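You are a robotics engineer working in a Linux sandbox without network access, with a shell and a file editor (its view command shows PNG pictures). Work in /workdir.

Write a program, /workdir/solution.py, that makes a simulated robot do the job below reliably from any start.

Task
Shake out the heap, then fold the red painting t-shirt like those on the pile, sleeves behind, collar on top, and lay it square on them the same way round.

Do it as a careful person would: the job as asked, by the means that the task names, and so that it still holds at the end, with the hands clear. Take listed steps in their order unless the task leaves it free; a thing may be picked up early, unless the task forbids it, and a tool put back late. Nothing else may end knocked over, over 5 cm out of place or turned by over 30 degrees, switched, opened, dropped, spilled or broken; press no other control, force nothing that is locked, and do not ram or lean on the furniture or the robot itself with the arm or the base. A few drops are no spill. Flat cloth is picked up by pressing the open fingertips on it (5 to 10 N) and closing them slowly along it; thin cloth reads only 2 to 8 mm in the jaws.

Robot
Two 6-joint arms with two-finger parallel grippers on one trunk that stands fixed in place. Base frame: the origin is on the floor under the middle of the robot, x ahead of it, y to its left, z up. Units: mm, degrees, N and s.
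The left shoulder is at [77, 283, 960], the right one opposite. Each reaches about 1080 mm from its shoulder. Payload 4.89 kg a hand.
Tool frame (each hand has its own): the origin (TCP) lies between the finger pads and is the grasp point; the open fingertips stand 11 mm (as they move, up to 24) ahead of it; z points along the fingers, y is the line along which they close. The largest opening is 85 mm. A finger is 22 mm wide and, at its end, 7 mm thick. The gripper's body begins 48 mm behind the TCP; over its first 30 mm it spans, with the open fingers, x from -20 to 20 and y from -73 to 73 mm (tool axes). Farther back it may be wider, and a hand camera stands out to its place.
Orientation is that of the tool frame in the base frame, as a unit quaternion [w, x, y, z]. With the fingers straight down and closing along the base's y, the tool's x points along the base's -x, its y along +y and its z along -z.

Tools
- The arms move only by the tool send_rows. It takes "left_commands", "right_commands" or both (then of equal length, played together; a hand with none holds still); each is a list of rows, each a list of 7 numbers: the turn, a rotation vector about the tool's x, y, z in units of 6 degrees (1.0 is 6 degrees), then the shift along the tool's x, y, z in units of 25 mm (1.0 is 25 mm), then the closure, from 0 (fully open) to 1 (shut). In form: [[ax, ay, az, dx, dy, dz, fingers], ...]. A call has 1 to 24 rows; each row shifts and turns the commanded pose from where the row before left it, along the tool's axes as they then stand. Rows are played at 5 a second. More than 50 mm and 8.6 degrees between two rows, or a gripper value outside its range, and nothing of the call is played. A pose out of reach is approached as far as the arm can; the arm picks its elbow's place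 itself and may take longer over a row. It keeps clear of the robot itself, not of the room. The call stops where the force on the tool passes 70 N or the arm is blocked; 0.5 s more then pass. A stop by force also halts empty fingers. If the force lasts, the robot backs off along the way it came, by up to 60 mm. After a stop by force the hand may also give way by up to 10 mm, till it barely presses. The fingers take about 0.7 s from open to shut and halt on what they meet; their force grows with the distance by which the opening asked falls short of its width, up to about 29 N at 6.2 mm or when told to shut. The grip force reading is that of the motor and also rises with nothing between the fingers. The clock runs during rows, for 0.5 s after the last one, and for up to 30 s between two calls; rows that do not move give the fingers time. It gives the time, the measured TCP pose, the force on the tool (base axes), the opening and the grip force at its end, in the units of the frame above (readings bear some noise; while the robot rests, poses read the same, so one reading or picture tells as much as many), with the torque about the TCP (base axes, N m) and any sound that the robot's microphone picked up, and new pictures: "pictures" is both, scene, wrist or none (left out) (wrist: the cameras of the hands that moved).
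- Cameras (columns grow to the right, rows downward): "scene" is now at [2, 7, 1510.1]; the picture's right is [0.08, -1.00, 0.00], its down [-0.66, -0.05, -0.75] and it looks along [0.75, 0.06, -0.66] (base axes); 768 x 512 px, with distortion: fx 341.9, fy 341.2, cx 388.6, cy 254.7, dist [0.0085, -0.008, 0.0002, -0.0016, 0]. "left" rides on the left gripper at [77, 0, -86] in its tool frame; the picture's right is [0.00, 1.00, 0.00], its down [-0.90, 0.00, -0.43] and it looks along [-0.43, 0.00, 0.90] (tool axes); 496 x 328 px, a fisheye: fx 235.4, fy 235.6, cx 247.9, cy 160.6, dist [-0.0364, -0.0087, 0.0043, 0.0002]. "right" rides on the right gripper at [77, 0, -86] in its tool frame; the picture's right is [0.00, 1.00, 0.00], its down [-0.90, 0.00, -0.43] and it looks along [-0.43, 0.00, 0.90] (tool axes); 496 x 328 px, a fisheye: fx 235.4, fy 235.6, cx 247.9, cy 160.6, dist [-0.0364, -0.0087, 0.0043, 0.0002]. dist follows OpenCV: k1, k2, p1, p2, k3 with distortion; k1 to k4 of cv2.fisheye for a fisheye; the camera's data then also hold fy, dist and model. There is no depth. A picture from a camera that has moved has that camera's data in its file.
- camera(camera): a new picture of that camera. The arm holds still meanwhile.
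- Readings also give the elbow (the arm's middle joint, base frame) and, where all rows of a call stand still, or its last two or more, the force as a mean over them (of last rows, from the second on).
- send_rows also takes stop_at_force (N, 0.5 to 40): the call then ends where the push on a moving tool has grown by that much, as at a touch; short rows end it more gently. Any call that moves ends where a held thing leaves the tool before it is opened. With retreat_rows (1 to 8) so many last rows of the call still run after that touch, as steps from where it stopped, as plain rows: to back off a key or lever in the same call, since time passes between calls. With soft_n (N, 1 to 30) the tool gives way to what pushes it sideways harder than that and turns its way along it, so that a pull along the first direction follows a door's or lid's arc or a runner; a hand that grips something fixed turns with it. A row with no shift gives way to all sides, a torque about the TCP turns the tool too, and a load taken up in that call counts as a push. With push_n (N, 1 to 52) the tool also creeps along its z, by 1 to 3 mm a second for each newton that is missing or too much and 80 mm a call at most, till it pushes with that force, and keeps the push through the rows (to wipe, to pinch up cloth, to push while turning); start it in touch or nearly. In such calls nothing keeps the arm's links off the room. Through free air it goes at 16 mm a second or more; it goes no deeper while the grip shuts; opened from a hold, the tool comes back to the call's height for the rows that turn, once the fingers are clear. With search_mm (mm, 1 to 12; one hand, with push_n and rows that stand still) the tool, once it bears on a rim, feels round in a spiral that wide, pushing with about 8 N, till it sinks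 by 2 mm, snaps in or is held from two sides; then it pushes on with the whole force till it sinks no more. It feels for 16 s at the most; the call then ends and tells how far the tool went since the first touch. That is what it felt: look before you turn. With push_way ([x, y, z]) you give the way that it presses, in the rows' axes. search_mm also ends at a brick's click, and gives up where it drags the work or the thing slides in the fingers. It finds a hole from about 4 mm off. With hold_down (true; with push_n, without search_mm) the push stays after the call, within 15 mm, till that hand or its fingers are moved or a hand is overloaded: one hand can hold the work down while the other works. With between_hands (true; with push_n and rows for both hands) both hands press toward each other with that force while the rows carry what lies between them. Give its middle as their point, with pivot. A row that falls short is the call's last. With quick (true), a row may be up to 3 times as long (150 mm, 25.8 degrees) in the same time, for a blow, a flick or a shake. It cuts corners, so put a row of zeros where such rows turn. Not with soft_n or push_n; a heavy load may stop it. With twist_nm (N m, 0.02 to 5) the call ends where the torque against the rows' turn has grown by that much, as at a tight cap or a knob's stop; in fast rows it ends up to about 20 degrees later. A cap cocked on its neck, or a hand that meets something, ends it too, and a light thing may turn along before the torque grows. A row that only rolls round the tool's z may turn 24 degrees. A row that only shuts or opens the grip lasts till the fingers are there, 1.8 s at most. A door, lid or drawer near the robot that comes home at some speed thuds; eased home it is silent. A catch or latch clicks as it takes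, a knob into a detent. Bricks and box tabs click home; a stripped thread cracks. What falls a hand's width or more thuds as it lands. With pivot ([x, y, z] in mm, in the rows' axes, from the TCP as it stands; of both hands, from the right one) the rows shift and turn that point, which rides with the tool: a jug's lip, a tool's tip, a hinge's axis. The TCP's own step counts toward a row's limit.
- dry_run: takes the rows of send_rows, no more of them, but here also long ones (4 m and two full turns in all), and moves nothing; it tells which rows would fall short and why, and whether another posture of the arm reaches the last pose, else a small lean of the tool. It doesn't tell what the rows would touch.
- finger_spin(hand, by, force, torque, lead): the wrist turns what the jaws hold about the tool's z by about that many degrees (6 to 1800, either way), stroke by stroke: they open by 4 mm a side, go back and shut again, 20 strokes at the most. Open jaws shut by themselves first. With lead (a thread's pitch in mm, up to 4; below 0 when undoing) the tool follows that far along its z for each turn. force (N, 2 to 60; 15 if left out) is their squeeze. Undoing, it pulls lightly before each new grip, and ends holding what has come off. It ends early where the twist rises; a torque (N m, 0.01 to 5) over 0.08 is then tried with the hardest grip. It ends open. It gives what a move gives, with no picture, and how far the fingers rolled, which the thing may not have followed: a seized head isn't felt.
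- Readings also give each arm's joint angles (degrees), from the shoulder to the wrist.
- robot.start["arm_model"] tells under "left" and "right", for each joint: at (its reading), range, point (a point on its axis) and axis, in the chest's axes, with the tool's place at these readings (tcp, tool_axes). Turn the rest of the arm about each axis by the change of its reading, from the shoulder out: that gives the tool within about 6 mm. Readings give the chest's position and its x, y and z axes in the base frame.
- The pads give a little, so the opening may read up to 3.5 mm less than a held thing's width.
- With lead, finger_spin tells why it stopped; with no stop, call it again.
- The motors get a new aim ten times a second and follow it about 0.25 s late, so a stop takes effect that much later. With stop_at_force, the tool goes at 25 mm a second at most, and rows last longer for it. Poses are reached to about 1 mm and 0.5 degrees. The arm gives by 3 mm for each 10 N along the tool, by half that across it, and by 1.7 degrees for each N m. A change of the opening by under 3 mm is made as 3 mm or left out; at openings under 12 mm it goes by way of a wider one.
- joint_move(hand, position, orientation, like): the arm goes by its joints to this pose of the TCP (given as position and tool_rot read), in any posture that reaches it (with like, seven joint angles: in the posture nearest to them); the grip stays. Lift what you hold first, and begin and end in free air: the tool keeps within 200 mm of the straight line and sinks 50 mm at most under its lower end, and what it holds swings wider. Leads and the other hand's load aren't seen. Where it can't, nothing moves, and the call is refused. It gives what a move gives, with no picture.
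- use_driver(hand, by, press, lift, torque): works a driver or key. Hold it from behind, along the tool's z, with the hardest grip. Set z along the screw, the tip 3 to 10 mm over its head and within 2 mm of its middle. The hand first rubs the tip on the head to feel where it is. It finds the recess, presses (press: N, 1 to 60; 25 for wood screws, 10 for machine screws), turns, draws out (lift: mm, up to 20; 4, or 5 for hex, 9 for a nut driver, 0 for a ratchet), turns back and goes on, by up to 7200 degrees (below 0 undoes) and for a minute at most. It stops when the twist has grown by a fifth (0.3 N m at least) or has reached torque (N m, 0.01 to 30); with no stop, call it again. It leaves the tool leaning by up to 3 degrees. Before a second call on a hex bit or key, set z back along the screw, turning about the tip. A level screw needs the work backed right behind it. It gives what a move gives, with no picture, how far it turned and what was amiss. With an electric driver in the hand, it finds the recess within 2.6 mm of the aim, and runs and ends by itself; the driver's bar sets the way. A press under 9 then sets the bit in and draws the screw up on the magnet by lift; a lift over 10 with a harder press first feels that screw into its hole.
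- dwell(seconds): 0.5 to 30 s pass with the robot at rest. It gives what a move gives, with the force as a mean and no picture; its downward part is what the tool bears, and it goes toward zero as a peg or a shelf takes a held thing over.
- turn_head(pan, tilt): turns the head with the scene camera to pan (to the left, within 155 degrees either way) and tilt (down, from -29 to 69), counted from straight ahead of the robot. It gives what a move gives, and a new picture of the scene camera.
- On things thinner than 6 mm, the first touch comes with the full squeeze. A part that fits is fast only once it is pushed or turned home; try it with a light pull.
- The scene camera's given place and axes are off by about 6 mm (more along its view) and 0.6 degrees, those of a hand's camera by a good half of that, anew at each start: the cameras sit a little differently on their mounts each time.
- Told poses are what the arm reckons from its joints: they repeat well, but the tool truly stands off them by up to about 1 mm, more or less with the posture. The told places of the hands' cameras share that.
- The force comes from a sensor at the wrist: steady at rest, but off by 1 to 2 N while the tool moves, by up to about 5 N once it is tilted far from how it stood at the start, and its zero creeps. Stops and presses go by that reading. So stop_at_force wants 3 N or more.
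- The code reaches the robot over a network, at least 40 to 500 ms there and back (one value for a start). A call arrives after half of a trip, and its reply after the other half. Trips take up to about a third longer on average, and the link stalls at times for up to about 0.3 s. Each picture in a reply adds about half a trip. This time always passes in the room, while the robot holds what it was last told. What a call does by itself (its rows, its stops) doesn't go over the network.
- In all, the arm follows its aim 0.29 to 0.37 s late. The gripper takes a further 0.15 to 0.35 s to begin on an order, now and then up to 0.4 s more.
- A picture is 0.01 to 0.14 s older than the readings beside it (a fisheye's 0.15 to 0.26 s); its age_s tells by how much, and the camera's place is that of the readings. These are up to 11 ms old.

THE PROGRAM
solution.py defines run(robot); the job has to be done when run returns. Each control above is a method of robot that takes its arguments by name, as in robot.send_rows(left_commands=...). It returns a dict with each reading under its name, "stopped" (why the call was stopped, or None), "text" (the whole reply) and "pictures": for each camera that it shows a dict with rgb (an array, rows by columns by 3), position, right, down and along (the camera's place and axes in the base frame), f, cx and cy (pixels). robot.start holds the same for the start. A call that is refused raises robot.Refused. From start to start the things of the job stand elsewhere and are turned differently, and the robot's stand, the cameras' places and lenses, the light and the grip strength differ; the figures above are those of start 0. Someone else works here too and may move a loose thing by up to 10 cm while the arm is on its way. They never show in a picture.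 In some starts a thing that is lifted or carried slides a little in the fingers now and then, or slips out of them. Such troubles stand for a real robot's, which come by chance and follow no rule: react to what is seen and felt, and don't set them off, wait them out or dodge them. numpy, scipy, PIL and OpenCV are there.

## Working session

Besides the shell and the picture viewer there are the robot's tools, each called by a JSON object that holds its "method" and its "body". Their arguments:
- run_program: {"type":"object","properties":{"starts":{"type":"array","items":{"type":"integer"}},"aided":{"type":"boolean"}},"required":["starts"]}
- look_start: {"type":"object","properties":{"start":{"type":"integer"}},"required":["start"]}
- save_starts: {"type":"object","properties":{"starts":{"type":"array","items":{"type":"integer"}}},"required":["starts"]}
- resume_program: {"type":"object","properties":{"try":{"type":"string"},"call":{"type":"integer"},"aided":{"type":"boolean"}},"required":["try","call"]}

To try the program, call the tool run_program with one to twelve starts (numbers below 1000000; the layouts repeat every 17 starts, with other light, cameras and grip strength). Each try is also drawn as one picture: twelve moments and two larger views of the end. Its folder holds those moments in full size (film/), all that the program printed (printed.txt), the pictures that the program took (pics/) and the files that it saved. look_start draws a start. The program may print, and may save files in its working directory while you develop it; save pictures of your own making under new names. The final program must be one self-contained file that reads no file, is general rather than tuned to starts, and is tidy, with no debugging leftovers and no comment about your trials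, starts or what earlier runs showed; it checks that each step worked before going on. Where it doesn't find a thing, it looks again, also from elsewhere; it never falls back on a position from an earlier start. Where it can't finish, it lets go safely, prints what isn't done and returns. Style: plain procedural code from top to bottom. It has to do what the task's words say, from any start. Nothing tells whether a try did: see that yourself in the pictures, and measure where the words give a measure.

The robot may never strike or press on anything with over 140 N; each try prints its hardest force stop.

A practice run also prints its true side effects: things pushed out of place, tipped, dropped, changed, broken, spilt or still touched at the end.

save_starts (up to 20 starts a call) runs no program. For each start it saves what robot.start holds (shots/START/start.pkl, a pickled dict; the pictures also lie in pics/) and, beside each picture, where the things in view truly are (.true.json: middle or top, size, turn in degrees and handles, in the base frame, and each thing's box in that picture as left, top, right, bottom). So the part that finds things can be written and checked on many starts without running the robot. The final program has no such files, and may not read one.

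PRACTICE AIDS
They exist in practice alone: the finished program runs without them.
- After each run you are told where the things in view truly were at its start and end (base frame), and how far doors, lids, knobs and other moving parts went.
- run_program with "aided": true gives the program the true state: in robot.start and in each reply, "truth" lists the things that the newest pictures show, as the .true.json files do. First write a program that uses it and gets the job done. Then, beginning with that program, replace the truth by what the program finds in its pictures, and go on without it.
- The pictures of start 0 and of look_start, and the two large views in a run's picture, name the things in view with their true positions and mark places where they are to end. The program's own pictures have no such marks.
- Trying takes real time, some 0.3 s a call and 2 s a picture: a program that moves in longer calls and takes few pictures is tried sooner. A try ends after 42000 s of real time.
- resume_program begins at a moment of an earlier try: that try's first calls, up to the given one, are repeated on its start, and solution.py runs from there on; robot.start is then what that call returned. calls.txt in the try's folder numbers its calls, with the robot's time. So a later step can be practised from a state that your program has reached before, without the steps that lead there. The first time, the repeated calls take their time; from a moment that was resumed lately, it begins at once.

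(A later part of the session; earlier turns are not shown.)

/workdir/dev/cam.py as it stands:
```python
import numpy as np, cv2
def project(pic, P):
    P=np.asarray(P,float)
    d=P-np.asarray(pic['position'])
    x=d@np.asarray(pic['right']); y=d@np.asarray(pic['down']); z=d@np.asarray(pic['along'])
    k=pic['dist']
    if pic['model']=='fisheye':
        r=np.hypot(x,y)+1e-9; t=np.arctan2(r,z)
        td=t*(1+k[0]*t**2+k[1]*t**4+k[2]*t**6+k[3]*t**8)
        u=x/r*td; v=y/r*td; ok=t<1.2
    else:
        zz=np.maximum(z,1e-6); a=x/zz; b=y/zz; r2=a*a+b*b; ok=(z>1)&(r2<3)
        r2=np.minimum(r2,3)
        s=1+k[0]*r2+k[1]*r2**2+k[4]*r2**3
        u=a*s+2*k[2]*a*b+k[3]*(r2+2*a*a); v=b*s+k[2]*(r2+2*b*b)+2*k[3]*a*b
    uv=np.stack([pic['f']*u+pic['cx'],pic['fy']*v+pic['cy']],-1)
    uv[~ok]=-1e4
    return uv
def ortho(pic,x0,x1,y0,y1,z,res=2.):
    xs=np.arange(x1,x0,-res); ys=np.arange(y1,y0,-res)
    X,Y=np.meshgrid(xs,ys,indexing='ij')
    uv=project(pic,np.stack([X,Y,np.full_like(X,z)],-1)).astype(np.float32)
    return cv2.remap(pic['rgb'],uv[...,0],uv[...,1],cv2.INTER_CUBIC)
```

```bash
cd /workdir/dev; cat b_see.py
```

```text
# ---------------------------------------------------------------- seeing

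def tints(rgb):
    """Redness, yellowness and brightness, as logarithms so that shade changes them little."""
    logs = np.log(cv2.GaussianBlur(rgb.astype(np.float32), (0, 0), 0.7) + 6.0)
    return logs[..., 0] - logs[..., 1], logs[..., 1] - logs[..., 2], logs[..., 1]


def is_red(rgb):
    red, yellow, _ = tints(rgb)
    return (red > 0.5) & (red - yellow > 0.3) & (rgb[..., 0] > 25)


def disc(radius):
    size = 2 * int(round(radius / CELL)) + 1
    return cv2.getStructuringElement(cv2.MORPH_ELLIPSE, (size, size))


def morph(mask, operation, radius):
    return cv2.morphologyEx(mask.astype(np.uint8), operation, disc(radius)) > 0


def largest(mask):
    """The largest patch of the mask, with its holes filled."""
    outlines = cv2.findContours(mask.astype(np.uint8), cv2.RETR_EXTERNAL, cv2.CHAIN_APPROX_NONE)[0]
    patch = np.zeros(mask.shape, np.uint8)
    if outlines:
        cv2.drawContours(patch, [max(outlines, key=cv2.contourArea)], -1, 1, -1)
    return patch > 0


def points(mask):
    return np.stack([GRID_X[rows], GRID_Y[columns], np.zeros(len(rows))], axis=1)


def from_above(picture, level):
    """The picture redrawn on the table's grid, true for things at this height; black where unseen."""
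    axes = S['turn'].apply(np.array([picture['right'], picture['down'], picture['along']], float))
    camera = in_frame(picture['position'])
    dx, dy = (GRID_X - camera[0]).astype(np.float32)[:, None], (GRID_Y - camera[1]).astype(np.float32)
    x, y, z = [dx * float(axis[0]) + dy * float(axis[1]) + float((level - camera[2]) * axis[2]) for axis in axes]
    k = [float(value) for value in picture['dist']]
    if picture['model'] == 'fisheye':
        r = np.hypot(x, y) + 1e-6
        t = np.arctan2(r, z)
        t2 = t * t
        scale = t * (1 + t2 * (k[0] + t2 * (k[1] + t2 * (k[2] + t2 * k[3])))) / r
        u, v, seen = x * scale, y * scale, t < 1.05
    else:
        a, b = x / np.maximum(z, 1.0), y / np.maximum(z, 1.0)
        r2 = np.minimum(a * a + b * b, 3.0)
        scale = 1 + r2 * (k[0] + r2 * (k[1] + r2 * k[4]))
        u = a * scale + 2 * k[2] * a * b + k[3] * (r2 + 2 * a * a)
        v = b * scale + k[2] * (r2 + 2 * b * b) + 2 * k[3] * a * b
        seen = r2 < 3.0
    columns = np.where(seen, picture['f'] * u + picture['cx'], -9).astype(np.float32)
    rows = np.where(seen, picture['fy'] * v + picture['cy'], -9).astype(np.float32)
    return cv2.remap(picture['rgb'], columns, rows, cv2.INTER_LINEAR)


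def find_cloth(pictures, level=4.0):
    """The cells that the red shirt covers in any of these pictures."""
    red = np.any([is_red(from_above(picture, level)) for picture in pictures], axis=0)
    cloth = largest(morph(red, cv2.MORPH_CLOSE, 4.0))
    dev_cloth(pictures, level, cloth)  #dev
    if cloth.sum() * CELL ** 2 < 3000.0:
        raise Trouble('the red shirt is not in view')
    return cloth


def find_table(picture):
    """The heading, near right corner and depth of the table under the red heap, or None."""
    heap = largest(is_red(picture['rgb'])).astype(np.uint8)
    if heap.sum() < 300:
        return None
    red, yellow, light = tints(cv2.GaussianBlur(picture['rgb'], (0, 0), 1.2))
    ring = cv2.dilate(heap, np.ones((61, 61), np.uint8)) > cv2.dilate(heap, np.ones((21, 21), np.uint8))
    ring &= yellow >= np.median(yellow[ring])
    red, yellow, shade = [each - np.median(each[ring]) for each in (red, yellow, light)]
    top = (abs(red) < 0.07) & (yellow > -0.11) & (yellow < 0.15) & (shade > -0.6)
    top &= np.hypot(*np.gradient(cv2.GaussianBlur(light, (0, 0), 1.0))) < 0.016
    top = largest(cv2.morphologyEx(top.astype(np.uint8), cv2.MORPH_OPEN, np.ones((5, 5), np.uint8)))
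    top = cv2.dilate(top.astype(np.uint8), np.ones((7, 7), np.uint8))
    if top.sum() < 8000:
        return None
    pixels = cv2.findContours(top, cv2.RETR_EXTERNAL, cv2.CHAIN_APPROX_NONE)[0][0].astype(float)
    lens = np.array([[picture['f'], 0, picture['cx']], [0, picture['fy'], picture['cy']], [0, 0, 1]])
    flat = cv2.undistortPoints(pixels, lens, np.asarray(picture['dist'], float))[:, 0]
    rays = flat[:, :1] * picture['right'] + flat[:, 1:] * picture['down'] + picture['along']
    rim = picture['position'] + rays * (USUAL_TABLE_HEIGHT - picture['position'][2]) / rays[:, 2:]
    fits = []
    for angle in np.arange(-70.0, 30.0, 0.25):
        x, y = rim @ way(angle), rim @ way(angle + 90.0)
        edges = [(x, np.percentile(x, 1)), (x, np.percentile(x, 99)), (y, np.percentile(y, 1))]
        fits.append((sum(np.sum(abs(values - edge) < 8.0) for values, edge in edges), angle, edges))
    _, angle, edges = max(fits, key=lambda fit: fit[0])
    near, far, right = [np.median(values[abs(values - edge) < 12.0]) for values, edge in edges]
    return angle, at(way(angle) * near + way(angle + 90.0) * right, USUAL_TABLE_HEIGHT), far - near


def rectangle(cells):
    """The middle, heading, length and width of the rectangle that fits these cells best."""
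    fits = []
    for angle in np.arange(-45.0, 45.0, 1.0):
        spans = [np.percentile(cells[::5] @ way(angle + turn), [3, 97]) for turn in (0.0, 90.0)]
        fits.append((np.ptp(spans[0]) * np.ptp(spans[1]), angle))
    angle = min(fits)[1]
    x, y = [np.percentile(cells @ way(angle + turn), [0.4, 99.6]) for turn in (0.0, 90.0)]
    return way(angle) * x.mean() + way(angle + 90.0) * y.mean(), angle, np.ptp(x) + CELL, np.ptp(y) + CELL


def find_pile(picture, level):
    """The top shirt of the pile: middle, heading of the collar, length and width; or None."""
    view = from_above(picture, level)
    red, yellow, light = tints(view)
    on_table = np.zeros(red.shape, bool)
    on_table[np.ix_(GRID_X > 0, GRID_Y > 0)] = True
    on_table &= morph(view.max(axis=2) > 20, cv2.MORPH_ERODE, 4.0)
    if on_table.sum() < 9000:
        return None
    foreign = np.hypot(red - np.median(red[on_table]), yellow - np.median(yellow[on_table])) > 0.3
    dyed = on_table & foreign & (np.hypot(red, yellow) > 0.22) & ~is_red(view)
    pile = largest(morph(dyed, cv2.MORPH_OPEN, 10.0))
    if pile.sum() * CELL ** 2 < 20000.0:
        return None
    tint = np.median(red[pile]), np.median(yellow[pile])
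    alike = on_table & (np.hypot(red - tint[0], yellow - tint[1]) < 0.25)
    top = largest(morph(morph(alike, cv2.MORPH_CLOSE, 6.0), cv2.MORPH_OPEN, 6.0))
    middle, angle, along, across = rectangle(points(top))
    inner = morph(top, cv2.MORPH_ERODE, 12.0) & morph(alike, cv2.MORPH_ERODE, 6.0)
    seams = cv2.morphologyEx(cv2.GaussianBlur(light, (0, 0), 1.5), cv2.MORPH_BLACKHAT, disc(16.0))[inner]
    cells = points(inner) - middle
    ends = []
    for turn in (0.0, 90.0, 180.0, 270.0):
        size = (along, across) if turn % 180.0 == 0 else (across, along)
        neck = (cells @ way(angle + turn) > size[0] / 2 - 85.0) & (abs(cells @ way(angle + turn + 90.0)) < 70.0)
        ends.append((np.mean(seams[neck]) if neck.any() else 0.0, wrap(angle + turn), size))
    _, angle, size = max(ends)
    dev_log('pile', middle.round(), angle, np.round(size), [round(float(e[0]), 3) for e in ends], round(top.sum() * CELL ** 2 / size[0] / size[1], 2))  #dev
    return dict(middle=middle, angle=angle, length=size[0], width=size[1], tint=tint)


def corner(cloth, angle):
    """The cloth's farthest point toward this heading, and the heading in which that part points."""
    cells = points(cloth)
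    reach = cells @ way(angle)
    tip = cells[reach > reach.max() - 4.0].mean(axis=0)
    near = cells[np.linalg.norm(cells - tip, axis=1) < 60.0]
    return tip, heading(tip - near.mean(axis=0))


def loose_end(cloth):
    """The end of the largest part that sticks out of a heap, and its heading."""
    cells = points(cloth)
    body = morph(cloth, cv2.MORPH_OPEN, 50.0)
    lobe = largest(morph(cloth & ~body, cv2.MORPH_OPEN, 8.0))
    if not body.any() or lobe.sum() * CELL ** 2 < 500.0:
        middle = cells.mean(axis=0)
        return corner(cloth, heading(cells[np.argmax(np.linalg.norm(cells - middle, axis=1))] - middle))
    part = points(lobe)
    middle = part.mean(axis=0)
    angle = heading(middle - cells[np.linalg.norm(cells - middle, axis=1) < 110.0].mean(axis=0))
    return middle + way(angle) * np.percentile((part - middle) @ way(angle), 98), angle


def hem_corners(cloth, angle):
    """The left and right corner of a straight, square end toward this heading; or None."""
    left, right = corner(cloth, angle + 45.0)[0], corner(cloth, angle - 45.0)[0]
    width, outward = length(left - right), heading(left - right) - 90.0
    cells = points(cloth) - (left + right) / 2
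    cells = cells[cells @ way(outward) > -170.0]
    inside = np.sum((cells @ way(outward) < 5.0) & (abs(cells @ way(outward + 90.0)) < width / 2 + 5.0))
    match = inside / (len(cells) + width * 170.0 / CELL ** 2 - inside + 1.0)
    dev_log('hem', left.round(), right.round(), round(width), round(match, 2))  #dev
    return (left, right) if width > 260.0 and match > 0.8 else None


def paint_spots(pictures, cloth):
    """How many light spots of paint show on the cloth; they are on the shirt's front."""
    inner = morph(cloth, cv2.MORPH_ERODE, 14.0)
    counts = []
    for picture in pictures:
        view = from_above(picture, 4.0)
        red, light = is_red(view), tints(view)[2]
        if np.sum(inner & red) > 500:
            spots = inner & largest(red) & ~red & (light > np.median(light[inner & red]) + 0.35)
            sizes = cv2.connectedComponentsWithStats(spots.astype(np.uint8))[2][1:, 4] * CELL ** 2
            counts.append(int(np.sum((sizes > 12.0) & (sizes < 900.0))))
    return max(counts, default=0)


def measure(cloth, angle):
    """A lengthwise cloth that points about this way: the middle of its near end, its heading and
    length, and its left and right edge in slices of 10 mm (distance along, left, right)."""
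    cells = points(cloth)
    origin = cells.mean(axis=0)
    for last in (False, False, True):
        along, across = (cells - origin) @ way(angle), (cells - origin) @ way(angle + 90.0)
        middle = along[abs(across) < 80.0]
        near, far = np.percentile(middle, 0.5) - CELL, np.percentile(middle, 99.5) + CELL
        slices = np.array([(x - near, np.max(edge), np.min(edge)) for x in np.arange(near + 15.0, far - 10.0, 10.0)
                           for edge in [across[abs(along - x) < 5.0]] if len(edge)])
        origin = origin + way(angle) * near
        if last:
            return origin, angle, far - near, slices
        x, y = slices[:, 0], slices[:, 1:].mean(axis=1)
        i, j = np.triu_indices(len(x), len(x) // 3)
        slope = np.median((y[j] - y[i]) / (x[j] - x[i]))
        origin = origin + way(angle + 90.0) * np.median(y - slope * x)
        angle += np.degrees(np.arctan(slope))


def cloth_shift(picture, cloth, point, level):
    """By how much the outline round this point has to be shifted to match a closer picture."""
    row, column = np.searchsorted(GRID_X, point[0]), np.searchsorted(GRID_Y, point[1])
    close = largest(is_red(from_above(picture, level)))
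    wide = np.pad(close, 40)[row + 12:row + 69, column + 12:column + 69].astype(np.float32)
    patch = np.pad(cloth, 40)[row + 20:row + 61, column + 20:column + 61].astype(np.float32)
    steps = np.arange(-8, 9)
    misfit = cv2.matchTemplate(wide, patch, cv2.TM_SQDIFF) / patch.size
    i, j = np.unravel_index(np.argmin(misfit + 0.0007 * (steps[:, None] ** 2 + steps ** 2)), misfit.shape)
    dev_log('shift', steps[i] * CELL, steps[j] * CELL, round(float(misfit[i, j]), 3))  #dev
    return np.array([steps[i], steps[j], 0.0]) * CELL if misfit[i, j] < 0.2 else None
```

```bash
cd /workdir/dev; cat c_steps.py
```

```text
# ---------------------------------------------------------------- handling cloth

def hand_pictures(reply, hands):
    return [reply['pictures'][hand] for hand in hands]


def lifted(hands, height=110.0):
    return dict(step=50, **{hand: (at(pose(hand)[0], max(pose(hand)[0][2], height)),) for hand in hands})


def survey(middle, *before, level=4.0):
    """After these legs, look down on the cloth with both hands' cameras, one from each side."""
    views = {hand: looking(hand, middle + [0.0, 215.0 * SIDE[hand], 0.0], 395.0, tilt=0.0) for hand in HANDS}
    pictures = hand_pictures(move(*before, dict(step=110, **views), dict(rows=1), pictures='wrist'), HANDS)
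    return find_cloth(pictures, level), pictures


def peer(point, height, *before):
    """After these legs, take a picture with the left hand's camera over this point."""
    reply = move(*before, dict(left=looking('left', point, height), step=110), dict(rows=1), pictures='wrist')
    return reply['pictures']['left']


def pinch_pose(hand, point, closing, gap, level, crowded):
    """The pose with both fingertips on the cloth, turned and leaning as little as the reach needs.
    A hand that is crowded by the other one leans away from it."""
    poses = []
    for aside in (0.0, 15.0, -15.0, 30.0, -30.0, 45.0, -45.0, 60.0, -60.0, 90.0):
        yaw = handy_yaw(hand, point, closing + aside)
        outward = yaw if abs(wrap(yaw - (-90.0 * SIDE[hand] if crowded else bearing(hand, point)))) < 90.0 else yaw + 180.0
        for angle in range(9 if crowded else 0, 49, 3):
            rot = lean(outward, angle) * down(yaw)
            place = at(point, level + 11.0 * np.sin(np.radians(angle))) - rot.apply([0, 0, finger_length(gap)])
            if all(arm_balls(hand, place - rot.apply([0, 0, back]), rot) is not None for back in (-15.0, 110.0)):
                poses.append((0.6 * abs(aside) + angle, aside, angle, place, rot))
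                break
    if not poses:
        raise Trouble('the cloth is out of reach of the %s hand' % hand)
    dev_log('pose', hand, np.round(point[:2]), 'aside, lean', min(poses, key=lambda each: each[0])[1:3])  #dev
    return min(poses, key=lambda each: each[0])[1:]


def pinch(cloth, targets, gap=45.0, level=6.0, **others):
    """Pinch up the cloth at hand: (point, closing heading). Tells by how much each hand is turned aside."""
    crowded = len(targets) == 2 and length(targets['left'][0] - targets['right'][0]) < 230.0
    poses = {hand: pinch_pose(hand, *target, gap, level, crowded) for hand, target in targets.items()}
    above = {hand: (place - rot.apply([0, 0, 110.0]), rot, closure_for(gap)) for hand, (_, _, place, rot) in poses.items()}
    reply = move(dict(step=110, **above, **others), dict(rows=1), pictures='wrist')
    near, touch = {}, {}
    for hand, (_, _, place, rot) in poses.items():
        shift = cloth_shift(reply['pictures'][hand], cloth, targets[hand][0], min(level, 12.0))
        shift = np.zeros(3) if shift is None else shift  #dev
        if shift is None:
            raise Trouble('the cloth is no longer where it was seen')
        near[hand], touch[hand] = (place + shift - rot.apply([0, 0, 18.0]),), (place + shift,)
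    move(dict(step=48, **near), dict(step=18, **touch))
    upright = [hand for hand in targets if poses[hand][1] < 10]
    for hands in [upright] + [[hand] for hand in targets if hand not in upright]:
        if hands:
            press = {} if hands is upright else dict(push_way=poses[hands[0]][3].inv().apply(-UP).tolist())
            try:
                call('send_rows', push_n=7.0, pictures='none', **press,
                     **{hand + '_commands': [[0, 0, 0, 0, 0, 0, 1.0]] for hand in hands})
            except Trouble as e:
                dev_log('REFUSED', e)
                for hand in hands:
                    call('send_rows', push_n=7.0, pictures='none', **{hand + '_commands': [[0, 0, 0, 0, 0, 0, 1.0]]})
    for hand in targets:
        S['pressed'][hand], S['closure'][hand] = 4.0, 1.0
    check_hold(targets)
    return {hand: poses[hand][0] for hand in targets}


def check_hold(hands):
    for hand in hands:
        if S['now'][hand + '_finger_gap'] < 0.8:
            raise Trouble('the %s hand holds no cloth' % hand)


def opened(hands, gap=36.0):
    return dict(rows=1, **{hand: (None, None, closure_for(gap)) for hand in hands})


def near_line():
    """The nearest line across the table on which both hands can work in comfort."""
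    for x in np.arange(35.0, 300.0, 5.0):
        line = [np.array([x, y, 0.0]) for y in range(40, 481, 40)]
        if all(distance(hand, point) > 300.0 for hand in HANDS for point in line) and \
                S['turn'].inv().apply(line[0])[0] + S['origin'][0] > 295.0:
            break
    return x


def swing_and_lay(middle, angle, hang, turns=None, slack=0.0):
    """Lift the cloth by both hands, swing it out and lay it down so that it reaches from
    the hands, which end on either side of middle, toward angle. Then look at it."""
    line = pose('left')[0] - pose('right')[0]
    span = min(length(line), 480.0) - slack
    yaws = {}
    for hand in HANDS:
        turned = yaw_of(hand) + wrap(angle + 90.0 - heading(line)) + (turns[hand] if turns else 0.0)
        centre = easy_yaw(hand, middle + way(angle + 90.0) * SIDE[hand] * span / 2)
        yaws[hand] = centre + np.clip(wrap(turned - centre), -145.0, 145.0)

    def both(ahead, z, tilt, **pace):
        return dict(**pace, **{hand: (at(middle + way(angle) * ahead + way(angle + 90.0) * SIDE[hand] * span / 2, z),
                                      lean(angle, tilt) * down(yaws[hand])) for hand in HANDS})

    top, fast, out = hang + 28.0, dict(step=149, turn=25), 285.0
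    while out > 200.0 and any(distance(hand, both(out, top, 0.0)[hand][0]) > 980.0 for hand in HANDS):
        out -= 5.0
    move(dict(step=45, **{hand: (pose(hand)[0] + UP * 40.0,) for hand in HANDS}), both(out, top, 30.0, step=70), dict(rows=2),
         both(out - 285.0, top, 0.0, rows=2, **fast), dict(rows=1),
         both(out, top + 10.0, 30.0, rows=2, **fast), dict(rows=1),
         both(out * 0.84, max(top - 265.0, 130.0), 25.0, rows=2, **fast), both(out * 0.56, max(top - 380.0, 70.0), 16.0, **fast),
         both(55.0, 44.0, 6.0, **fast), both(0.0, 34.0, 0.0, step=35))
    check_hold(HANDS)
    return survey(middle + way(angle) * hang / 2, opened(HANDS), lifted(HANDS))


def turn_over(ends, toward, heights, turns, level):
    """Legs that carry the held edges over in an arc to their ends, let go and stroke them flat."""
    starts = {hand: pose(hand) for hand in ends}
    tilt = OPT['tilt']
    finals = {}
    for hand, end in ends.items():
        roll = lean(90.0 * SIDE[hand] + toward + 180.0, OPT['spread']) if abs(wrap(toward)) < 45.0 and len(ends) == 2 else spin(0)
        rot = lean(toward + 180.0, tilt) * roll * down(yaw_of(hand) + turns[hand])
        finals[hand] = (at(end, level + 0.4 * tilt) - rot.apply([0, 0, finger_length(0.0)]), rot)
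    count = 9
    legs = []
    for t in np.arange(1, count + 1) / count:
        s = 0.5 * t + 0.25 * (1 - np.cos(np.pi * t))
        leg = dict(step=100)
        for hand, (place, rot) in finals.items():
            turning = Slerp([0, 1], Rotation.concatenate([starts[hand][1], rot]))
            rise = heights[hand] * max(np.sin(np.pi * t), 0.0) ** 0.8
            leg[hand] = (starts[hand][0] + (place - starts[hand][0]) * s + UP * rise, turning(s))
        legs.append(leg)
    stroke = way(toward) * OPT['stroke']
    return legs + [opened(ends), dict(step=18, **{hand: (place + stroke,) for hand, (place, _) in finals.items()}),
                   dict(step=45, **{hand: (place + stroke - rot.apply([0, 0, 85.0]),) for hand, (place, rot) in finals.items()})]


# ---------------------------------------------------------------- the steps

def find_work():
    """Find the table, feel its height, and find the pile on it. Tells where the heap lies."""
    picture = S['now']['pictures']['scene']
    set_frame(0.0, [0.0, 0.0, 0.0], 1e4)
    table = find_table(picture)
    for pan, tilt in ((0, 50), (-30, 45), (30, 45), (-60, 40), (60, 40)):
        if table is None:
            picture = call('turn_head', pan=pan, tilt=tilt)['pictures']['scene']
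            table = find_table(picture)
    if table is None:
        raise Trouble('found no table with a red shirt on it')
    set_frame(*table)
    heap = points(find_cloth([picture], 50.0)).mean(axis=0)
    lower = dict(step=70, **{hand: (pose(hand)[0] - [30.0, 0.0, 55.0],) for hand in HANDS})
    move(lower, dict(left=looking('left', [220.0, 650.0], 400.0), right=parked(), step=110))
    for y in (650.0, 950.0, 350.0):
        pile = find_pile(peer(np.array([220.0, y, 0.0]), 400.0), 36.0)
        if pile:
            break
    else:
        raise Trouble('found no pile of folded shirts')
    spot = np.array([pile['middle'][0] + 60.0, pile['middle'][1] - 235.0, 0.0])
    felt = feel_height(spot, 0.0)
    dev_log('table felt', round(felt + S['origin'][2], 1), 'gap', S['now']['left_finger_gap'], S['now']['left_force'])  #dev
    felt = 738.0 - S['origin'][2]  #dev
    set_frame(table[0], table[1] + UP * felt, table[2])
    move(lifted(['left'], 190.0))
    S['pile_top'] = feel_height(pile['middle'], 50.0)
    dev_log('pile felt', round(S['pile_top'], 1), S['now']['left_force'])  #dev
    S['pile_top'] = 43.0  #dev
    S['pile'] = find_pile(peer(pile['middle'], 400.0, lifted(['left'], 150.0)), S['pile_top'] - 10.0) or pile
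    side = abs(np.sin(np.radians(pile['angle']))) * pile['length'] + abs(np.cos(np.radians(pile['angle']))) * pile['width']
    S['middle'] = float(np.clip(S['pile']['middle'][1] - side / 2 - 255.0, 255.0, 280.0))
    while distance('right', np.array([330.0, S['middle'] - 175.0, 0.0])) > 1000.0 and S['middle'] > 255.0:
        S['middle'] -= 5.0
    S['near'] = near_line()
    dev_log('middle', S['middle'], 'near', S['near'])  #dev
    return heap


def shake_out(cloth, tip, angle):
    """Lift the shirt by this tip with the left hand, shake it, and take its lowest tip with the right."""
    pinch(cloth, dict(left=(tip - way(angle) * 22.0, angle + 90.0)), gap=60.0, right=parked())
    spot = np.array([S['near'] + 110.0, 70.0, 0.0])
    while distance('left', spot) > 820.0 and spot[1] < 230.0:
        spot[1] += 10.0
    rot = down(bearing('left', spot) + np.clip(wrap(yaw_of('left') - bearing('left', spot)), -60.0, 60.0))
    shakes = [dict(left=(at(spot, 585.0 + dz) + [dx, 0.0, 0.0],), step=149, rows=rows)
              for dx, dz, rows in [(0, -120, 1), (0, 20, 1), (0, -120, 1), (0, 20, 1), (0, -120, 1), (0, 0, 1)]]
    move(dict(left=(at(pose('left')[0] * 0.6 + spot * 0.4, 250.0),), step=70), dict(left=(at(spot, 585.0), rot), step=90),
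         *shakes, dict(rows=2))
    check_hold(['left'])
    dev_mark('hang')  #dev
    left = way(90.0)
    view = looking('right', spot, 340.0, tilt=0.0)
    reply = move(dict(left=(at(spot, 535.0),), step=50), dict(left=(at(spot + left * 280.0, 320.0),), step=60),
                 dict(left=(at(spot + left * 500.0, 195.0),), right=view, step=110, rows=5), dict(rows=2), pictures='wrist')
    check_hold(['left'])
    dev_mark('drag')  #dev
    cloth = find_cloth(hand_pictures(reply, ['right']))
    tip, angle = corner(cloth, -90.0)
    tip, angle = dev_check('h0', tip, angle, (0,))  #dev
    pinch(cloth, dict(right=(tip - way(angle) * 22.0, angle + 90.0)), gap=50.0)


def spread_out():
    """Held by two tips, lay the shirt down and take new hold till its hem lies at the far side."""
    for attempt in range(3):
        middle = np.array([S['near'], 235.0, 0.0])
        if attempt == 0:
            slant = np.clip((distance('right', middle + [335.0, -90.0, 0.0]) - 950.0) / 7.0, 0.0, 16.0)
            middle -= [slant * 1.2, slant * 1.5, 0.0]
        else:
            slant = 0.0
            middle[0] -= np.clip(distance('right', middle + [350.0, -175.0, 0.0]) - 930.0, 0.0, 35.0)
        dev_mark('diag' if attempt == 0 else 'sleeves')  #dev
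        cloth, pictures = swing_and_lay(middle, -slant, 395.0, slack=10.0)
        hem = hem_corners(cloth, -slant)
        if hem:
            return cloth, pictures, hem
        side = np.sign((corner(cloth, -slant)[0] - middle) @ way(90.0 - slant)) or 1.0
        far, held = corner(cloth, side * 25.0 - slant), corner(cloth, -side * 105.0 - slant)
        tips = dict(zip(HANDS, (far, held) if side > 0 else (held, far)))
        tips = dict(left=dev_check('s2', *tips['left'], (2,)), right=dev_check('s3', *tips['right'], (3,)))  #dev
        pinch(cloth, {hand: (tip - way(angle) * 24.0, angle + 90.0) for hand, (tip, angle) in tips.items()}, gap=50.0)
    raise Trouble('the hem did not come to lie open')


def lay_by_hem(cloth, hem, outward):
    """Take both corners of the hem and lay the shirt down smooth, the hem at the near side."""
    across = unit(hem[0] - hem[1])
    ahead = way(outward)
    aside = pinch(cloth, {hand: (point - across * SIDE[hand] * 20.0 - ahead * 13.0, outward) for hand, point in zip(HANDS, hem)})
    dev_mark('flat')  #dev
    return swing_and_lay(np.array([S['near'], S['middle'], 0.0]), 0.0, 462.0, {hand: -2.0 * aside[hand] for hand in HANDS})


def fold_side(cloth, shape, side):
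    """Fold one side of the shirt, with its sleeve, onto its back."""
    origin, angle, size, slices = shape
    ahead, outward = way(angle), way(angle + 90.0 * side)
    fold = min(S['pile']['width'] + 5.0, 215.0) / 2 + 10.0
    far = min(HANDS, key=lambda hand: distance(hand, origin + ahead * size * 0.7) - (150.0 if hand == 'left' else 0.0))
    near = 'right' if far == 'left' else 'left'

    def sleeve(cloth):
        tip = corner(cloth & beyond(origin + ahead * size * 0.45, angle), angle + 80.0 * side)[0]
        point = tip - outward * 24.0 - ahead * 10.0
        point[1] = max(point[1], 18.0)
        return point, point + outward * (2 * fold + 10.0 - (tip + point - 2 * origin) @ outward)

    def hem(cloth):
        tip = corner(cloth & ~beyond(origin + ahead * size * 0.3, angle), angle + 125.0 * side)[0]
        point = tip - outward * 13.0 + ahead * 22.0
        return point, origin + ahead * 22.0 + outward * (2 * fold - 175.0 - 2.0)

    def reach(hand, job):
        return max(distance(hand, point) for point in job)

    def carry(cloth, jobs, **others):
        aside = pinch(cloth, {hand: (job[0], angle + 90.0) for hand, job in jobs.items()}, **others)
        heights = {hand: 22.0 + 0.2 * length(job[1] - job[0]) for hand, job in jobs.items()}
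        legs = turn_over({hand: job[1] for hand, job in jobs.items()}, angle - 90.0 * side, heights,
                         {hand: -2.0 * aside[hand] for hand in jobs}, 17.0)
        return survey(origin + ahead * size / 2, *legs, level=8.0)[0]

    dev_mark('sideL' if side > 0 else 'sideR')  #dev
    if OPT['two'] and reach(near, hem(cloth)) < 935.0 and reach(far, sleeve(cloth)) < 935.0:
        try:
            return carry(cloth, {far: sleeve(cloth), near: hem(cloth)})
        except Trouble as e:
            dev_log('TWO FAILED', e)
            cloth = survey(origin + ahead * size / 2, opened(HANDS), lifted(HANDS))[0]
    for part in (sleeve, hem)[::OPT['order']]:
        job = part(cloth)
        hand = min(HANDS, key=lambda hand: reach(hand, job) + (150.0 if SIDE[hand] != side else 0.0) + 999.0 * (reach(hand, job) > 925.0))
        other = 'right' if hand == 'left' else 'left'
        aside = parked() if other == 'right' else (pose('left')[0] + [-60.0, 160.0, 0.0],)
        cloth = carry(cloth, {hand: job}, **{other: aside})
    return cloth


def beyond(point, angle):
    """The cells that lie beyond this point toward this heading."""
    ahead = way(angle)
    return (GRID_X[:, None] - point[0]) * ahead[0] + (GRID_Y - point[1]) * ahead[1] > 0


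def fold_in_half(cloth, angle):
    """Carry the hem up to the shoulders, so that the shirt gets the pile's length."""
    origin, angle, size, slices = measure(cloth, angle)
    dev_shape('strip', origin, angle, size, slices)  #dev
    ahead, left = way(angle), way(angle + 90.0)
    edges = dict(zip(HANDS, np.median(slices[:5, 1:], axis=0)))
    grips = {}
    hands = HANDS if OPT['half'] == 2 else ('left',)
    for hand in hands:
        across = edges[hand] - SIDE[hand] * 20.0 if OPT['half'] == 2 else 0.0
        cells = points(cloth) - origin
        start = np.percentile(cells[abs(cells @ left - across) < 12.0] @ ahead, 0.5)
        grips[hand] = origin + ahead * (start + 14.0) + left * across
    aside = pinch(cloth, {hand: (point, angle) for hand, point in grips.items()}, gap=50.0, level=11.0, **({} if OPT['half'] == 2 else dict(right=parked())))
    crease = size - (S['pile']['length'] + 10.0)
    ends = {hand: origin + ahead * (2 * (crease - 15.0) - 8.0) + left * ((point - origin) @ left) for hand, point in grips.items()}
    back = 0.0
    while any(distance(hand, end - ahead * back) > 1040.0 for hand, end in ends.items()):
        back += 10.0
    if back:
        move(dict(step=25, **{hand: (pose(hand)[0] + UP * 12.0,) for hand in hands}),
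             dict(step=30, **{hand: (pose(hand)[0] + UP * 15.0 - ahead * (back + 10.0),) for hand in hands}))
    dev_mark('half')  #dev
    legs = turn_over({hand: end - ahead * back for hand, end in ends.items()}, angle, {hand: OPT['arch'] for hand in hands},
                     {hand: -2.0 * aside[hand] for hand in hands}, 28.0)
    middle = origin + ahead * (crease + 70.0 - back)
    views = dict(left=looking('left', middle, 360.0), right=parked(), step=110)
    picture = move(*legs, views, dict(rows=1), pictures='wrist')['pictures']['left']
    return find_cloth([picture], 14.0), angle


def lay_on_pile(cloth, angle, pile):
    """Pinch the folded shirt at its fold, lift it, turn it round and draw it onto the pile, collar up."""
    origin, angle, size, slices = measure(cloth, angle)
    dev_shape('packet', origin, angle, size, slices)  #dev
    gap = OPT['gap']
    point = origin + way(angle) * (gap / 2 - OPT['outside'])
    if OPT['scoop']:
        aside, gap = 0.0, 60.0
        rot = lean(angle, OPT['scoop']) * down(handy_yaw('left', origin, angle))
        sign = np.sign(rot.apply([0, 1, 0])[2])
        place = at(origin + way(angle) * 10.0, 1.5) - rot.apply([0, -sign * (gap / 2 + 7.0), finger_length(gap)]) - way(angle) * 5.0
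        move(dict(left=(place - way(angle) * 25.0 + UP * 90.0, rot, closure_for(gap)), step=110), dict(left=(place - way(angle) * 25.0 + UP * 15.0,), step=45),
             dict(left=(place - way(angle) * 20.0,), step=15), dict(left=(place,), step=10), dict(rows=1), pictures='wrist')
        move(dict(left=(None, None, 1.0)), pictures='wrist')
    else:
        aside = pinch(cloth, dict(left=(point, angle)), gap=gap, level=24.0)['left']
        call('camera', camera='left')  #dev
    start, yaw = pose('left')[0], yaw_of('left')
    ahead, top = way(pile['angle']), S['pile_top']
    end = pile['middle'] - ahead * (size / 2 - OPT['spring'])
    turn = wrap(pile['angle'] - angle - 2.0 * aside)
    turn += 180.0
    over = at(end + ahead * (size + 10.0), top + size + 45.0)
    lift = at(start + way(angle) * 90.0, size + 85.0)
    legs = [dict(left=(start + UP * 60.0 + way(angle) * 15.0,), step=30), dict(left=(lift,), step=45)]
    move(*legs, dict(left=(over, down(yaw + turn)), step=45, turn=13), dict(rows=2))
    check_hold(['left'])
    dev_mark('carry', True)  #dev
    tilt = min(OPT['lay_tilt'], max(distance('left', end) - 300.0, 0.0) / 4.0)
    rot = lean(pile['angle'], tilt) * down(yaw + turn)
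    tips = rot.apply([0, 0, finger_length(0.0)])
    move(dict(left=(at(end + ahead * (size + 30.0), top + size - 50.0),), step=35),
         dict(left=(at(end + ahead * 45.0, top + 30.0 + 0.4 * tilt) - tips, rot), step=28),
         dict(left=(at(end, top + 16.0 + 0.4 * tilt) - tips,), step=18))
    dev_mark('laid', True)  #dev
    place = pose('left')[0] - ahead * OPT['lay_stroke']
    dev_mark('end')  #dev
    picture = peer(pile['middle'], 420.0, opened(['left'], gap), dict(left=(place,), step=15), dict(left=(place - rot.apply([0, 0, 90.0]),), step=30))
    return find_cloth([picture], top + 16.0)


def do_job():
    heap = find_work()
    dev_mark('heap')  #dev
    cloth = find_cloth([peer(heap + [40.0, 0.0, 0.0], 345.0)], 10.0)
    shake_out(cloth, *loose_end(cloth))
    cloth, pictures, hem = spread_out()
    dev_log('spots', paint_spots(pictures, cloth))  #dev
    cloth, pictures = lay_by_hem(cloth, hem, heading(hem[0] - hem[1]) - 90.0)
    shape = measure(cloth, 0.0)
    dev_log('spots', paint_spots(pictures, cloth), 'area', cloth.sum() * CELL ** 2)  #dev
    dev_shape('flat', *shape)  #dev
    if shape[2] < 420.0:
        hem = hem_corners(cloth, 180.0)
        if hem:
            cloth, pictures = lay_by_hem(cloth, hem[::-1], heading(hem[1] - hem[0]) + 90.0)
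            shape = measure(cloth, 0.0)
            dev_shape('flat', *shape)  #dev
    for side in (-1, 1):
        cloth = fold_side(cloth, shape, side)
    cloth, angle = fold_in_half(cloth, shape[1])
    cloth = lay_on_pile(cloth, angle, S['pile'])
    dev_final(cloth)  #dev


def run(robot):
    S.update(robot=robot, now=dict(robot.start), pressed={hand: 0.0 for hand in HANDS},
             closure={hand: max(closure_for(robot.start[hand + '_finger_gap']), 0.0) for hand in HANDS})
    dev_run(do_job)  #dev
```

```bash
cd /workdir/dev; cat z_dev.py v.py e4.py ov.py kv.py
```

```text
# ---- development hooks
import os,time,pickle,traceback
D={'n':0,'tag':'start'}
OPT=dict(tilt=0.0,stroke=28.0,spread=10.0,two=False,half=2,scoop=0,order=1,arch=130.0,gap=65.0,outside=10.0,spring=15.0,lay_tilt=0.0,lay_stroke=0.0)
def dev_log(*a):
    print(*a,file=D['log'],flush=True)
def dev_truth(name='red'):
    t=S['now'].get('truth') or []
    return [o for o in t if o['name'].startswith(name)]
def dev_reply(control,arguments,r):
    D['n']+=1; now=S['now']
    extra=[l for l in r['text'].split('\n') if l and not l.startswith(('left_','right_','chest','head pan','time_s','left joints','right joints'))]
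    rows=len(arguments.get('left_commands') or arguments.get('right_commands') or [])
    dev_log(f"#{D['n']} {D['tag']} {control[:4]}{rows}{'P' if 'push_n' in arguments else ''} real {time.time()-D['t0']:.0f} sim {now['time_s']}",*[f"{h[0]}:{np.round(pose(h)[0]).astype(int).tolist()} g{now[h+'_finger_gap']} f{now[h+'_grasp_force']} F{np.round(now[h+'_force']).astype(int).tolist()}" for h in HANDS],'STOP '+str(r['stopped']) if r['stopped'] else '',' | '.join(extra)[:200])
    if r.get('pictures'):
        for o in dev_truth():
            dev_log('   T',[np.round(in_frame(k)).astype(int).tolist() for k in o['own_corners']],'neck',np.round(in_frame(o['neck'])).astype(int).tolist(),'open',o['lies_open'],'top',o['top_z']-738)
        if not D.get('fake'): pickle.dump(dict(r,frame=(-np.degrees(S['turn'].as_rotvec()[2]),S['origin'],S['wall'])),open(f"k{D['n']:03d}_{D['tag']}.pkl",'wb'))
def dev_mark(tag,shot=False):
    D['tag']=tag
    try:
        if shot and tag=='carry':
            p=S['pile']['middle']+[40,-430,230.]
            move(dict(right=(p,lean(90,45)*down(90.),0.0),step=140),dict(rows=1),pictures='both')
        elif shot: call('camera',camera='right')
    except Trouble as e: dev_log('DEV',e)
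def dev_guard(hand,p,q,need):
    if length(p-q)>1 or need>45: dev_log('   guard',hand,p.round(),(q-p).round(),'lean',need)
def dev_cloth(pictures,level,cloth): D['cloth']=cloth
def dev_check(name,tip,angle,idx):
    o=dev_truth()
    if o and not D.get('fake'):
        K=[in_frame(k) for k in o[0]['own_corners']]; d=[length((k-tip)[:2]) for k in K]
        dev_log('check',name,tip.round(),round(angle),'dist',np.round(d))
    return tip,angle
def dev_shape(name,origin,angle,size,slices):
    dev_log('shape',name,origin.round()[:2],round(angle,1),'len',round(size),'\n     L',slices[::2,1].round().astype(int).tolist(),'\n     R',slices[::2,2].round().astype(int).tolist())
def dev_final(cloth):
    D['tag']='fin'
    p=S['pile']; m,a,l,w=rectangle(points(cloth)); d=m-p['middle']
    s='final off %.0f %.0f turn %.0f size %.0f x %.0f fill %.2f'%(d@way(p['angle']),d@way(p['angle']+90),wrap(a-p['angle']),l,w,cloth.sum()*CELL**2/l/w)
    dev_log(s); print(s)
    for o in dev_truth('folded'): dev_log('   pile truth',in_frame(o['centre']).round(),o['yaw']+90+np.degrees(S['turn'].as_rotvec()[2]))
    D['tag']='side'
    call('camera',camera='right')
def dev_run(job):
    D['log']=open('log.txt','w'); D['t0']=time.time(); D['start']=int(os.getcwd().split('start')[-1])
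    OPT.update(VARIANTS.get(D['start'],{})); dev_log(OPT)
    try: job()
    except Exception:
        dev_log(traceback.format_exc()); print(D['tag'],traceback.format_exc().strip().split('\n')[-1][:200])
        try: D['tag']='fail'; call('camera',camera='scene')
        except Exception: pass
VARIANTS={
30:dict(),
26:dict(order=-1,scoop=40),
23:dict(two=True,gap=85.),
19:dict(tilt=35.,half=1,lay_tilt=30.),
28:dict(order=-1,tilt=35.,half=1,gap=45.),
17:dict(tilt=35.,scoop=50,lay_tilt=40.),
25:dict(stroke=0.,arch=90.,outside=-5.),
35:dict(order=-1,lay_stroke=20.),
38:dict(half=1,scoop=40),
39:dict(two=True,tilt=35.,gap=45.),
48:dict(tilt=20.,stroke=45.,scoop=30),
24:dict(tilt=35.,gap=85.,lay_tilt=30.)}
def arc(middle, angle, side, size, turn, count=12):
    poses=[(middle,angle)]
    for i in range(count):
        m,a=poses[-1]; poses.append((m-side*way(a+turn/count/2+90)*size/count,a+turn/count))
    return poses
def push(poses, side, half, tilt, step):
    def hold(m,a,back,z):
        rot=lean(a-90*side,tilt)*down(a+90*side)
        return (at(m+way(a+90)*side*(half+back),z+3+11*np.sin(np.radians(tilt)))-rot.apply([0,0,11.]),rot,0.0)
    move(lifted(['left'],150),dict(left=hold(*poses[0],40,130),step=110),dict(left=hold(*poses[0],40,25),step=45),dict(left=hold(*poses[0],35,0),step=15),dict(left=hold(*poses[0],10,0),step=13),pictures='both')
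    move(*[dict(left=hold(m,a,10,0),step=step) for m,a in poses],pictures='both')
    return peer(poses[-1][0],400.,dict(left=hold(*poses[-1],35,15),step=25),dict(left=hold(*poses[-1],45,130),step=60))
def tr():
    for o in dev_truth('folded'): dev_log('   pile truth',in_frame(o['centre']).round(),o['yaw']+90+np.degrees(S['turn'].as_rotvec()[2]),o.get('size'))
def job():
    picture = S['now']['pictures']['scene']
    set_frame(0.0, [0.0, 0.0, 0.0], 1e4)
    table = find_table(picture); set_frame(table[0],at(table[1],738.),table[2])
    lower = dict(step=70, **{hand: (pose(hand)[0] - [30.0, 0.0, 55.0],) for hand in HANDS})
    move(lower, dict(left=looking('left', [220.0, 650.0], 400.0), right=parked(), step=110))
    pile = find_pile(peer(np.array([220.0, 680, 0.0]), 400.0), 36.0); tr()
    poses=arc(pile['middle'],pile['angle'],1,OPT['size'],OPT['turn'])
    dev_log('plan',poses[-1])
    p2=find_pile(push(poses,1,117,OPT['pt'],OPT['ps']),36.); tr()
    poses=arc(p2['middle'],p2['angle'],-1,OPT['size'],-OPT['turn'])
    dev_log('plan',poses[-1])
    p3=find_pile(push(poses,-1,103,OPT['pt'],OPT['ps']),36.); tr()
    if OPT.get('feel'):
        move(dict(left=(at(p3['middle'],100.),down(-90.),1.0),step=70))
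        call('send_rows',left_commands=[[0,0,0,0,0,0,1]]*2,push_n=4.0,pictures='none')
        dev_log('felt',pose('left')[0][2]-24.3)
        move(lifted(['left'],200))
def do_job(): job()
VARIANTS={30:dict(size=300,turn=-20,pt=35,ps=30),39:dict(size=200,turn=-45,pt=35,ps=30,feel=1),28:dict(size=260,turn=20,pt=35,ps=20),17:dict(size=200,turn=0,pt=20,ps=45,feel=1)}
# usage: ov.py run cols width level spec starts...   spec: comma list of tag.i[:cam] or call numbers ; ortho top views in table frame
import sys,glob,pickle,cv2,numpy as np,re,mont
from cam import project
def files(run,s): return sorted(glob.glob(f'/workdir/runs/{run}_start{s}/k*.pkl'))
def top(r,level,cam=None,box=(-60,600,-20,600),res=1.5,centre=None):
    a,o,w=r['frame']; c,s_=np.cos(np.radians(a)),np.sin(np.radians(a))
    xs=np.arange(box[1],box[0],-res); ys=np.arange(box[3],box[2],-res); X,Y=np.meshgrid(xs,ys,indexing='ij')
    P=np.stack([o[0]+c*X-s_*Y,o[1]+s_*X+c*Y,np.full_like(X,738.+level)],-1)
    best=None
    for h,pic in r['pictures'].items():
        if (cam and h!=cam) or (not cam and h=='scene'): continue
        uv=project(pic,P).astype(np.float32); im=cv2.remap(pic['rgb'],uv[...,0],uv[...,1],cv2.INTER_CUBIC)
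        d=np.linalg.norm(P-pic['position'],axis=-1)+1e4*((uv[...,1]>215)&(h!='scene')|(uv[...,1]<0)|(uv[...,0]<0))
        if best is None: best,bd=im,d
        else: m=d<bd; best[m]=im[m]; bd=np.minimum(bd,d)
    return best
def pick(run,s,sp):
    fs=files(run,s)
    if sp.isdigit(): f=[x for x in fs if int(x.split('/k')[-1][:3])==int(sp)]; return f[0] if f else None
    t,i=(sp.split('.')+['0'])[:2]; f=[x for x in fs if x.endswith(f'_{t}.pkl')]
    try: return f[int(i)]
    except IndexError: return None
def label(im,t):
    cv2.putText(im,t,(4,14),0,0.5,(0,0,0),3); cv2.putText(im,t,(4,14),0,0.5,(0,255,255),1); return im
if __name__=='__main__':
    a=sys.argv[1:]; box=(-60,620,-40,600)
    if a[0].startswith('b='): box=[int(v) for v in a.pop(0)[2:].split(',')]
    run,cols,w,level,spec=a[:5]; starts=a[5:] or [re.search(r'start(\d+)',f).group(1) for f in sorted(glob.glob(f'/workdir/runs/{run}_start*'))]
    ims=[]
    for s in starts:
        for sp in spec.split(','):
            t=sp.split(':'); f=pick(run,s,t[0])
            im=top(pickle.load(open(f,'rb')),float(level),t[1] if len(t)>1 else None,box) if f else None
            if im is None: im=np.zeros((box[1]-box[0],box[3]-box[2],3),np.uint8)
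            im=cv2.resize(im[:,:,::-1],(int(w),int(int(w)*im.shape[0]/im.shape[1])),interpolation=cv2.INTER_AREA)
            ims.append(label(im,f'{s} {sp}'))
    mont.mont(ims,int(cols),int(w))
import sys,glob,pickle,cv2,numpy as np,re,mont
# usage: kv.py run cols width tag:cam[,tag:cam...] starts...
from cam import *
def load(run,s,tag,i=0):
    f=sorted(glob.glob(f'/workdir/runs/{run}_start{s}/k*_{tag}.pkl'))
    return pickle.load(open(f[i],'rb')) if len(f)>i and f else None
def redcrop(im,pad=40,asp=1.0):
    f=im.astype(int); m=((f[...,0]>1.6*f[...,1])&(f[...,0]>40)).astype(np.uint8)
    n,lab,st,_=cv2.connectedComponentsWithStats(m)
    if n<2: return im
    x,y,w,h,_=st[1+np.argmax(st[1:,4])]; s=max(w,h)+2*pad; cx,cy=x+w//2,y+h//2
    return cv2.getRectSubPix(im,(int(s),int(s)),(float(cx),float(cy)))
if __name__=='__main__':
    run,cols,w,spec=sys.argv[1:5]; starts=sys.argv[5:] or [re.search(r'start(\d+)',f).group(1) for f in sorted(glob.glob(f'/workdir/runs/{run}_start*'))]
    ims=[]
    for s in starts:
        for sp in spec.split(','):
            t=sp.split(':'); i=0
            if '.' in t[0]: t[0],i=t[0].split('.'); i=int(i)
            r=load(run,s,t[0],i)
            if r is None or t[1] not in r['pictures']: ims.append(np.zeros((10,15,3),np.uint8)); continue
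            im=r['pictures'][t[1]]['rgb']
            if len(t)>2: im=redcrop(im,25)
            im=cv2.resize(im[:,:,::-1],(int(w),int(int(w)*im.shape[0]/im.shape[1])),interpolation=cv2.INTER_CUBIC)
            cv2.putText(im,f'{s} {sp}',(4,14),0,0.5,(0,0,0),3); cv2.putText(im,f'{s} {sp}',(4,14),0,0.5,(0,255,255),1)
            ims.append(im)
    mont.mont(ims,int(cols),int(w))
```

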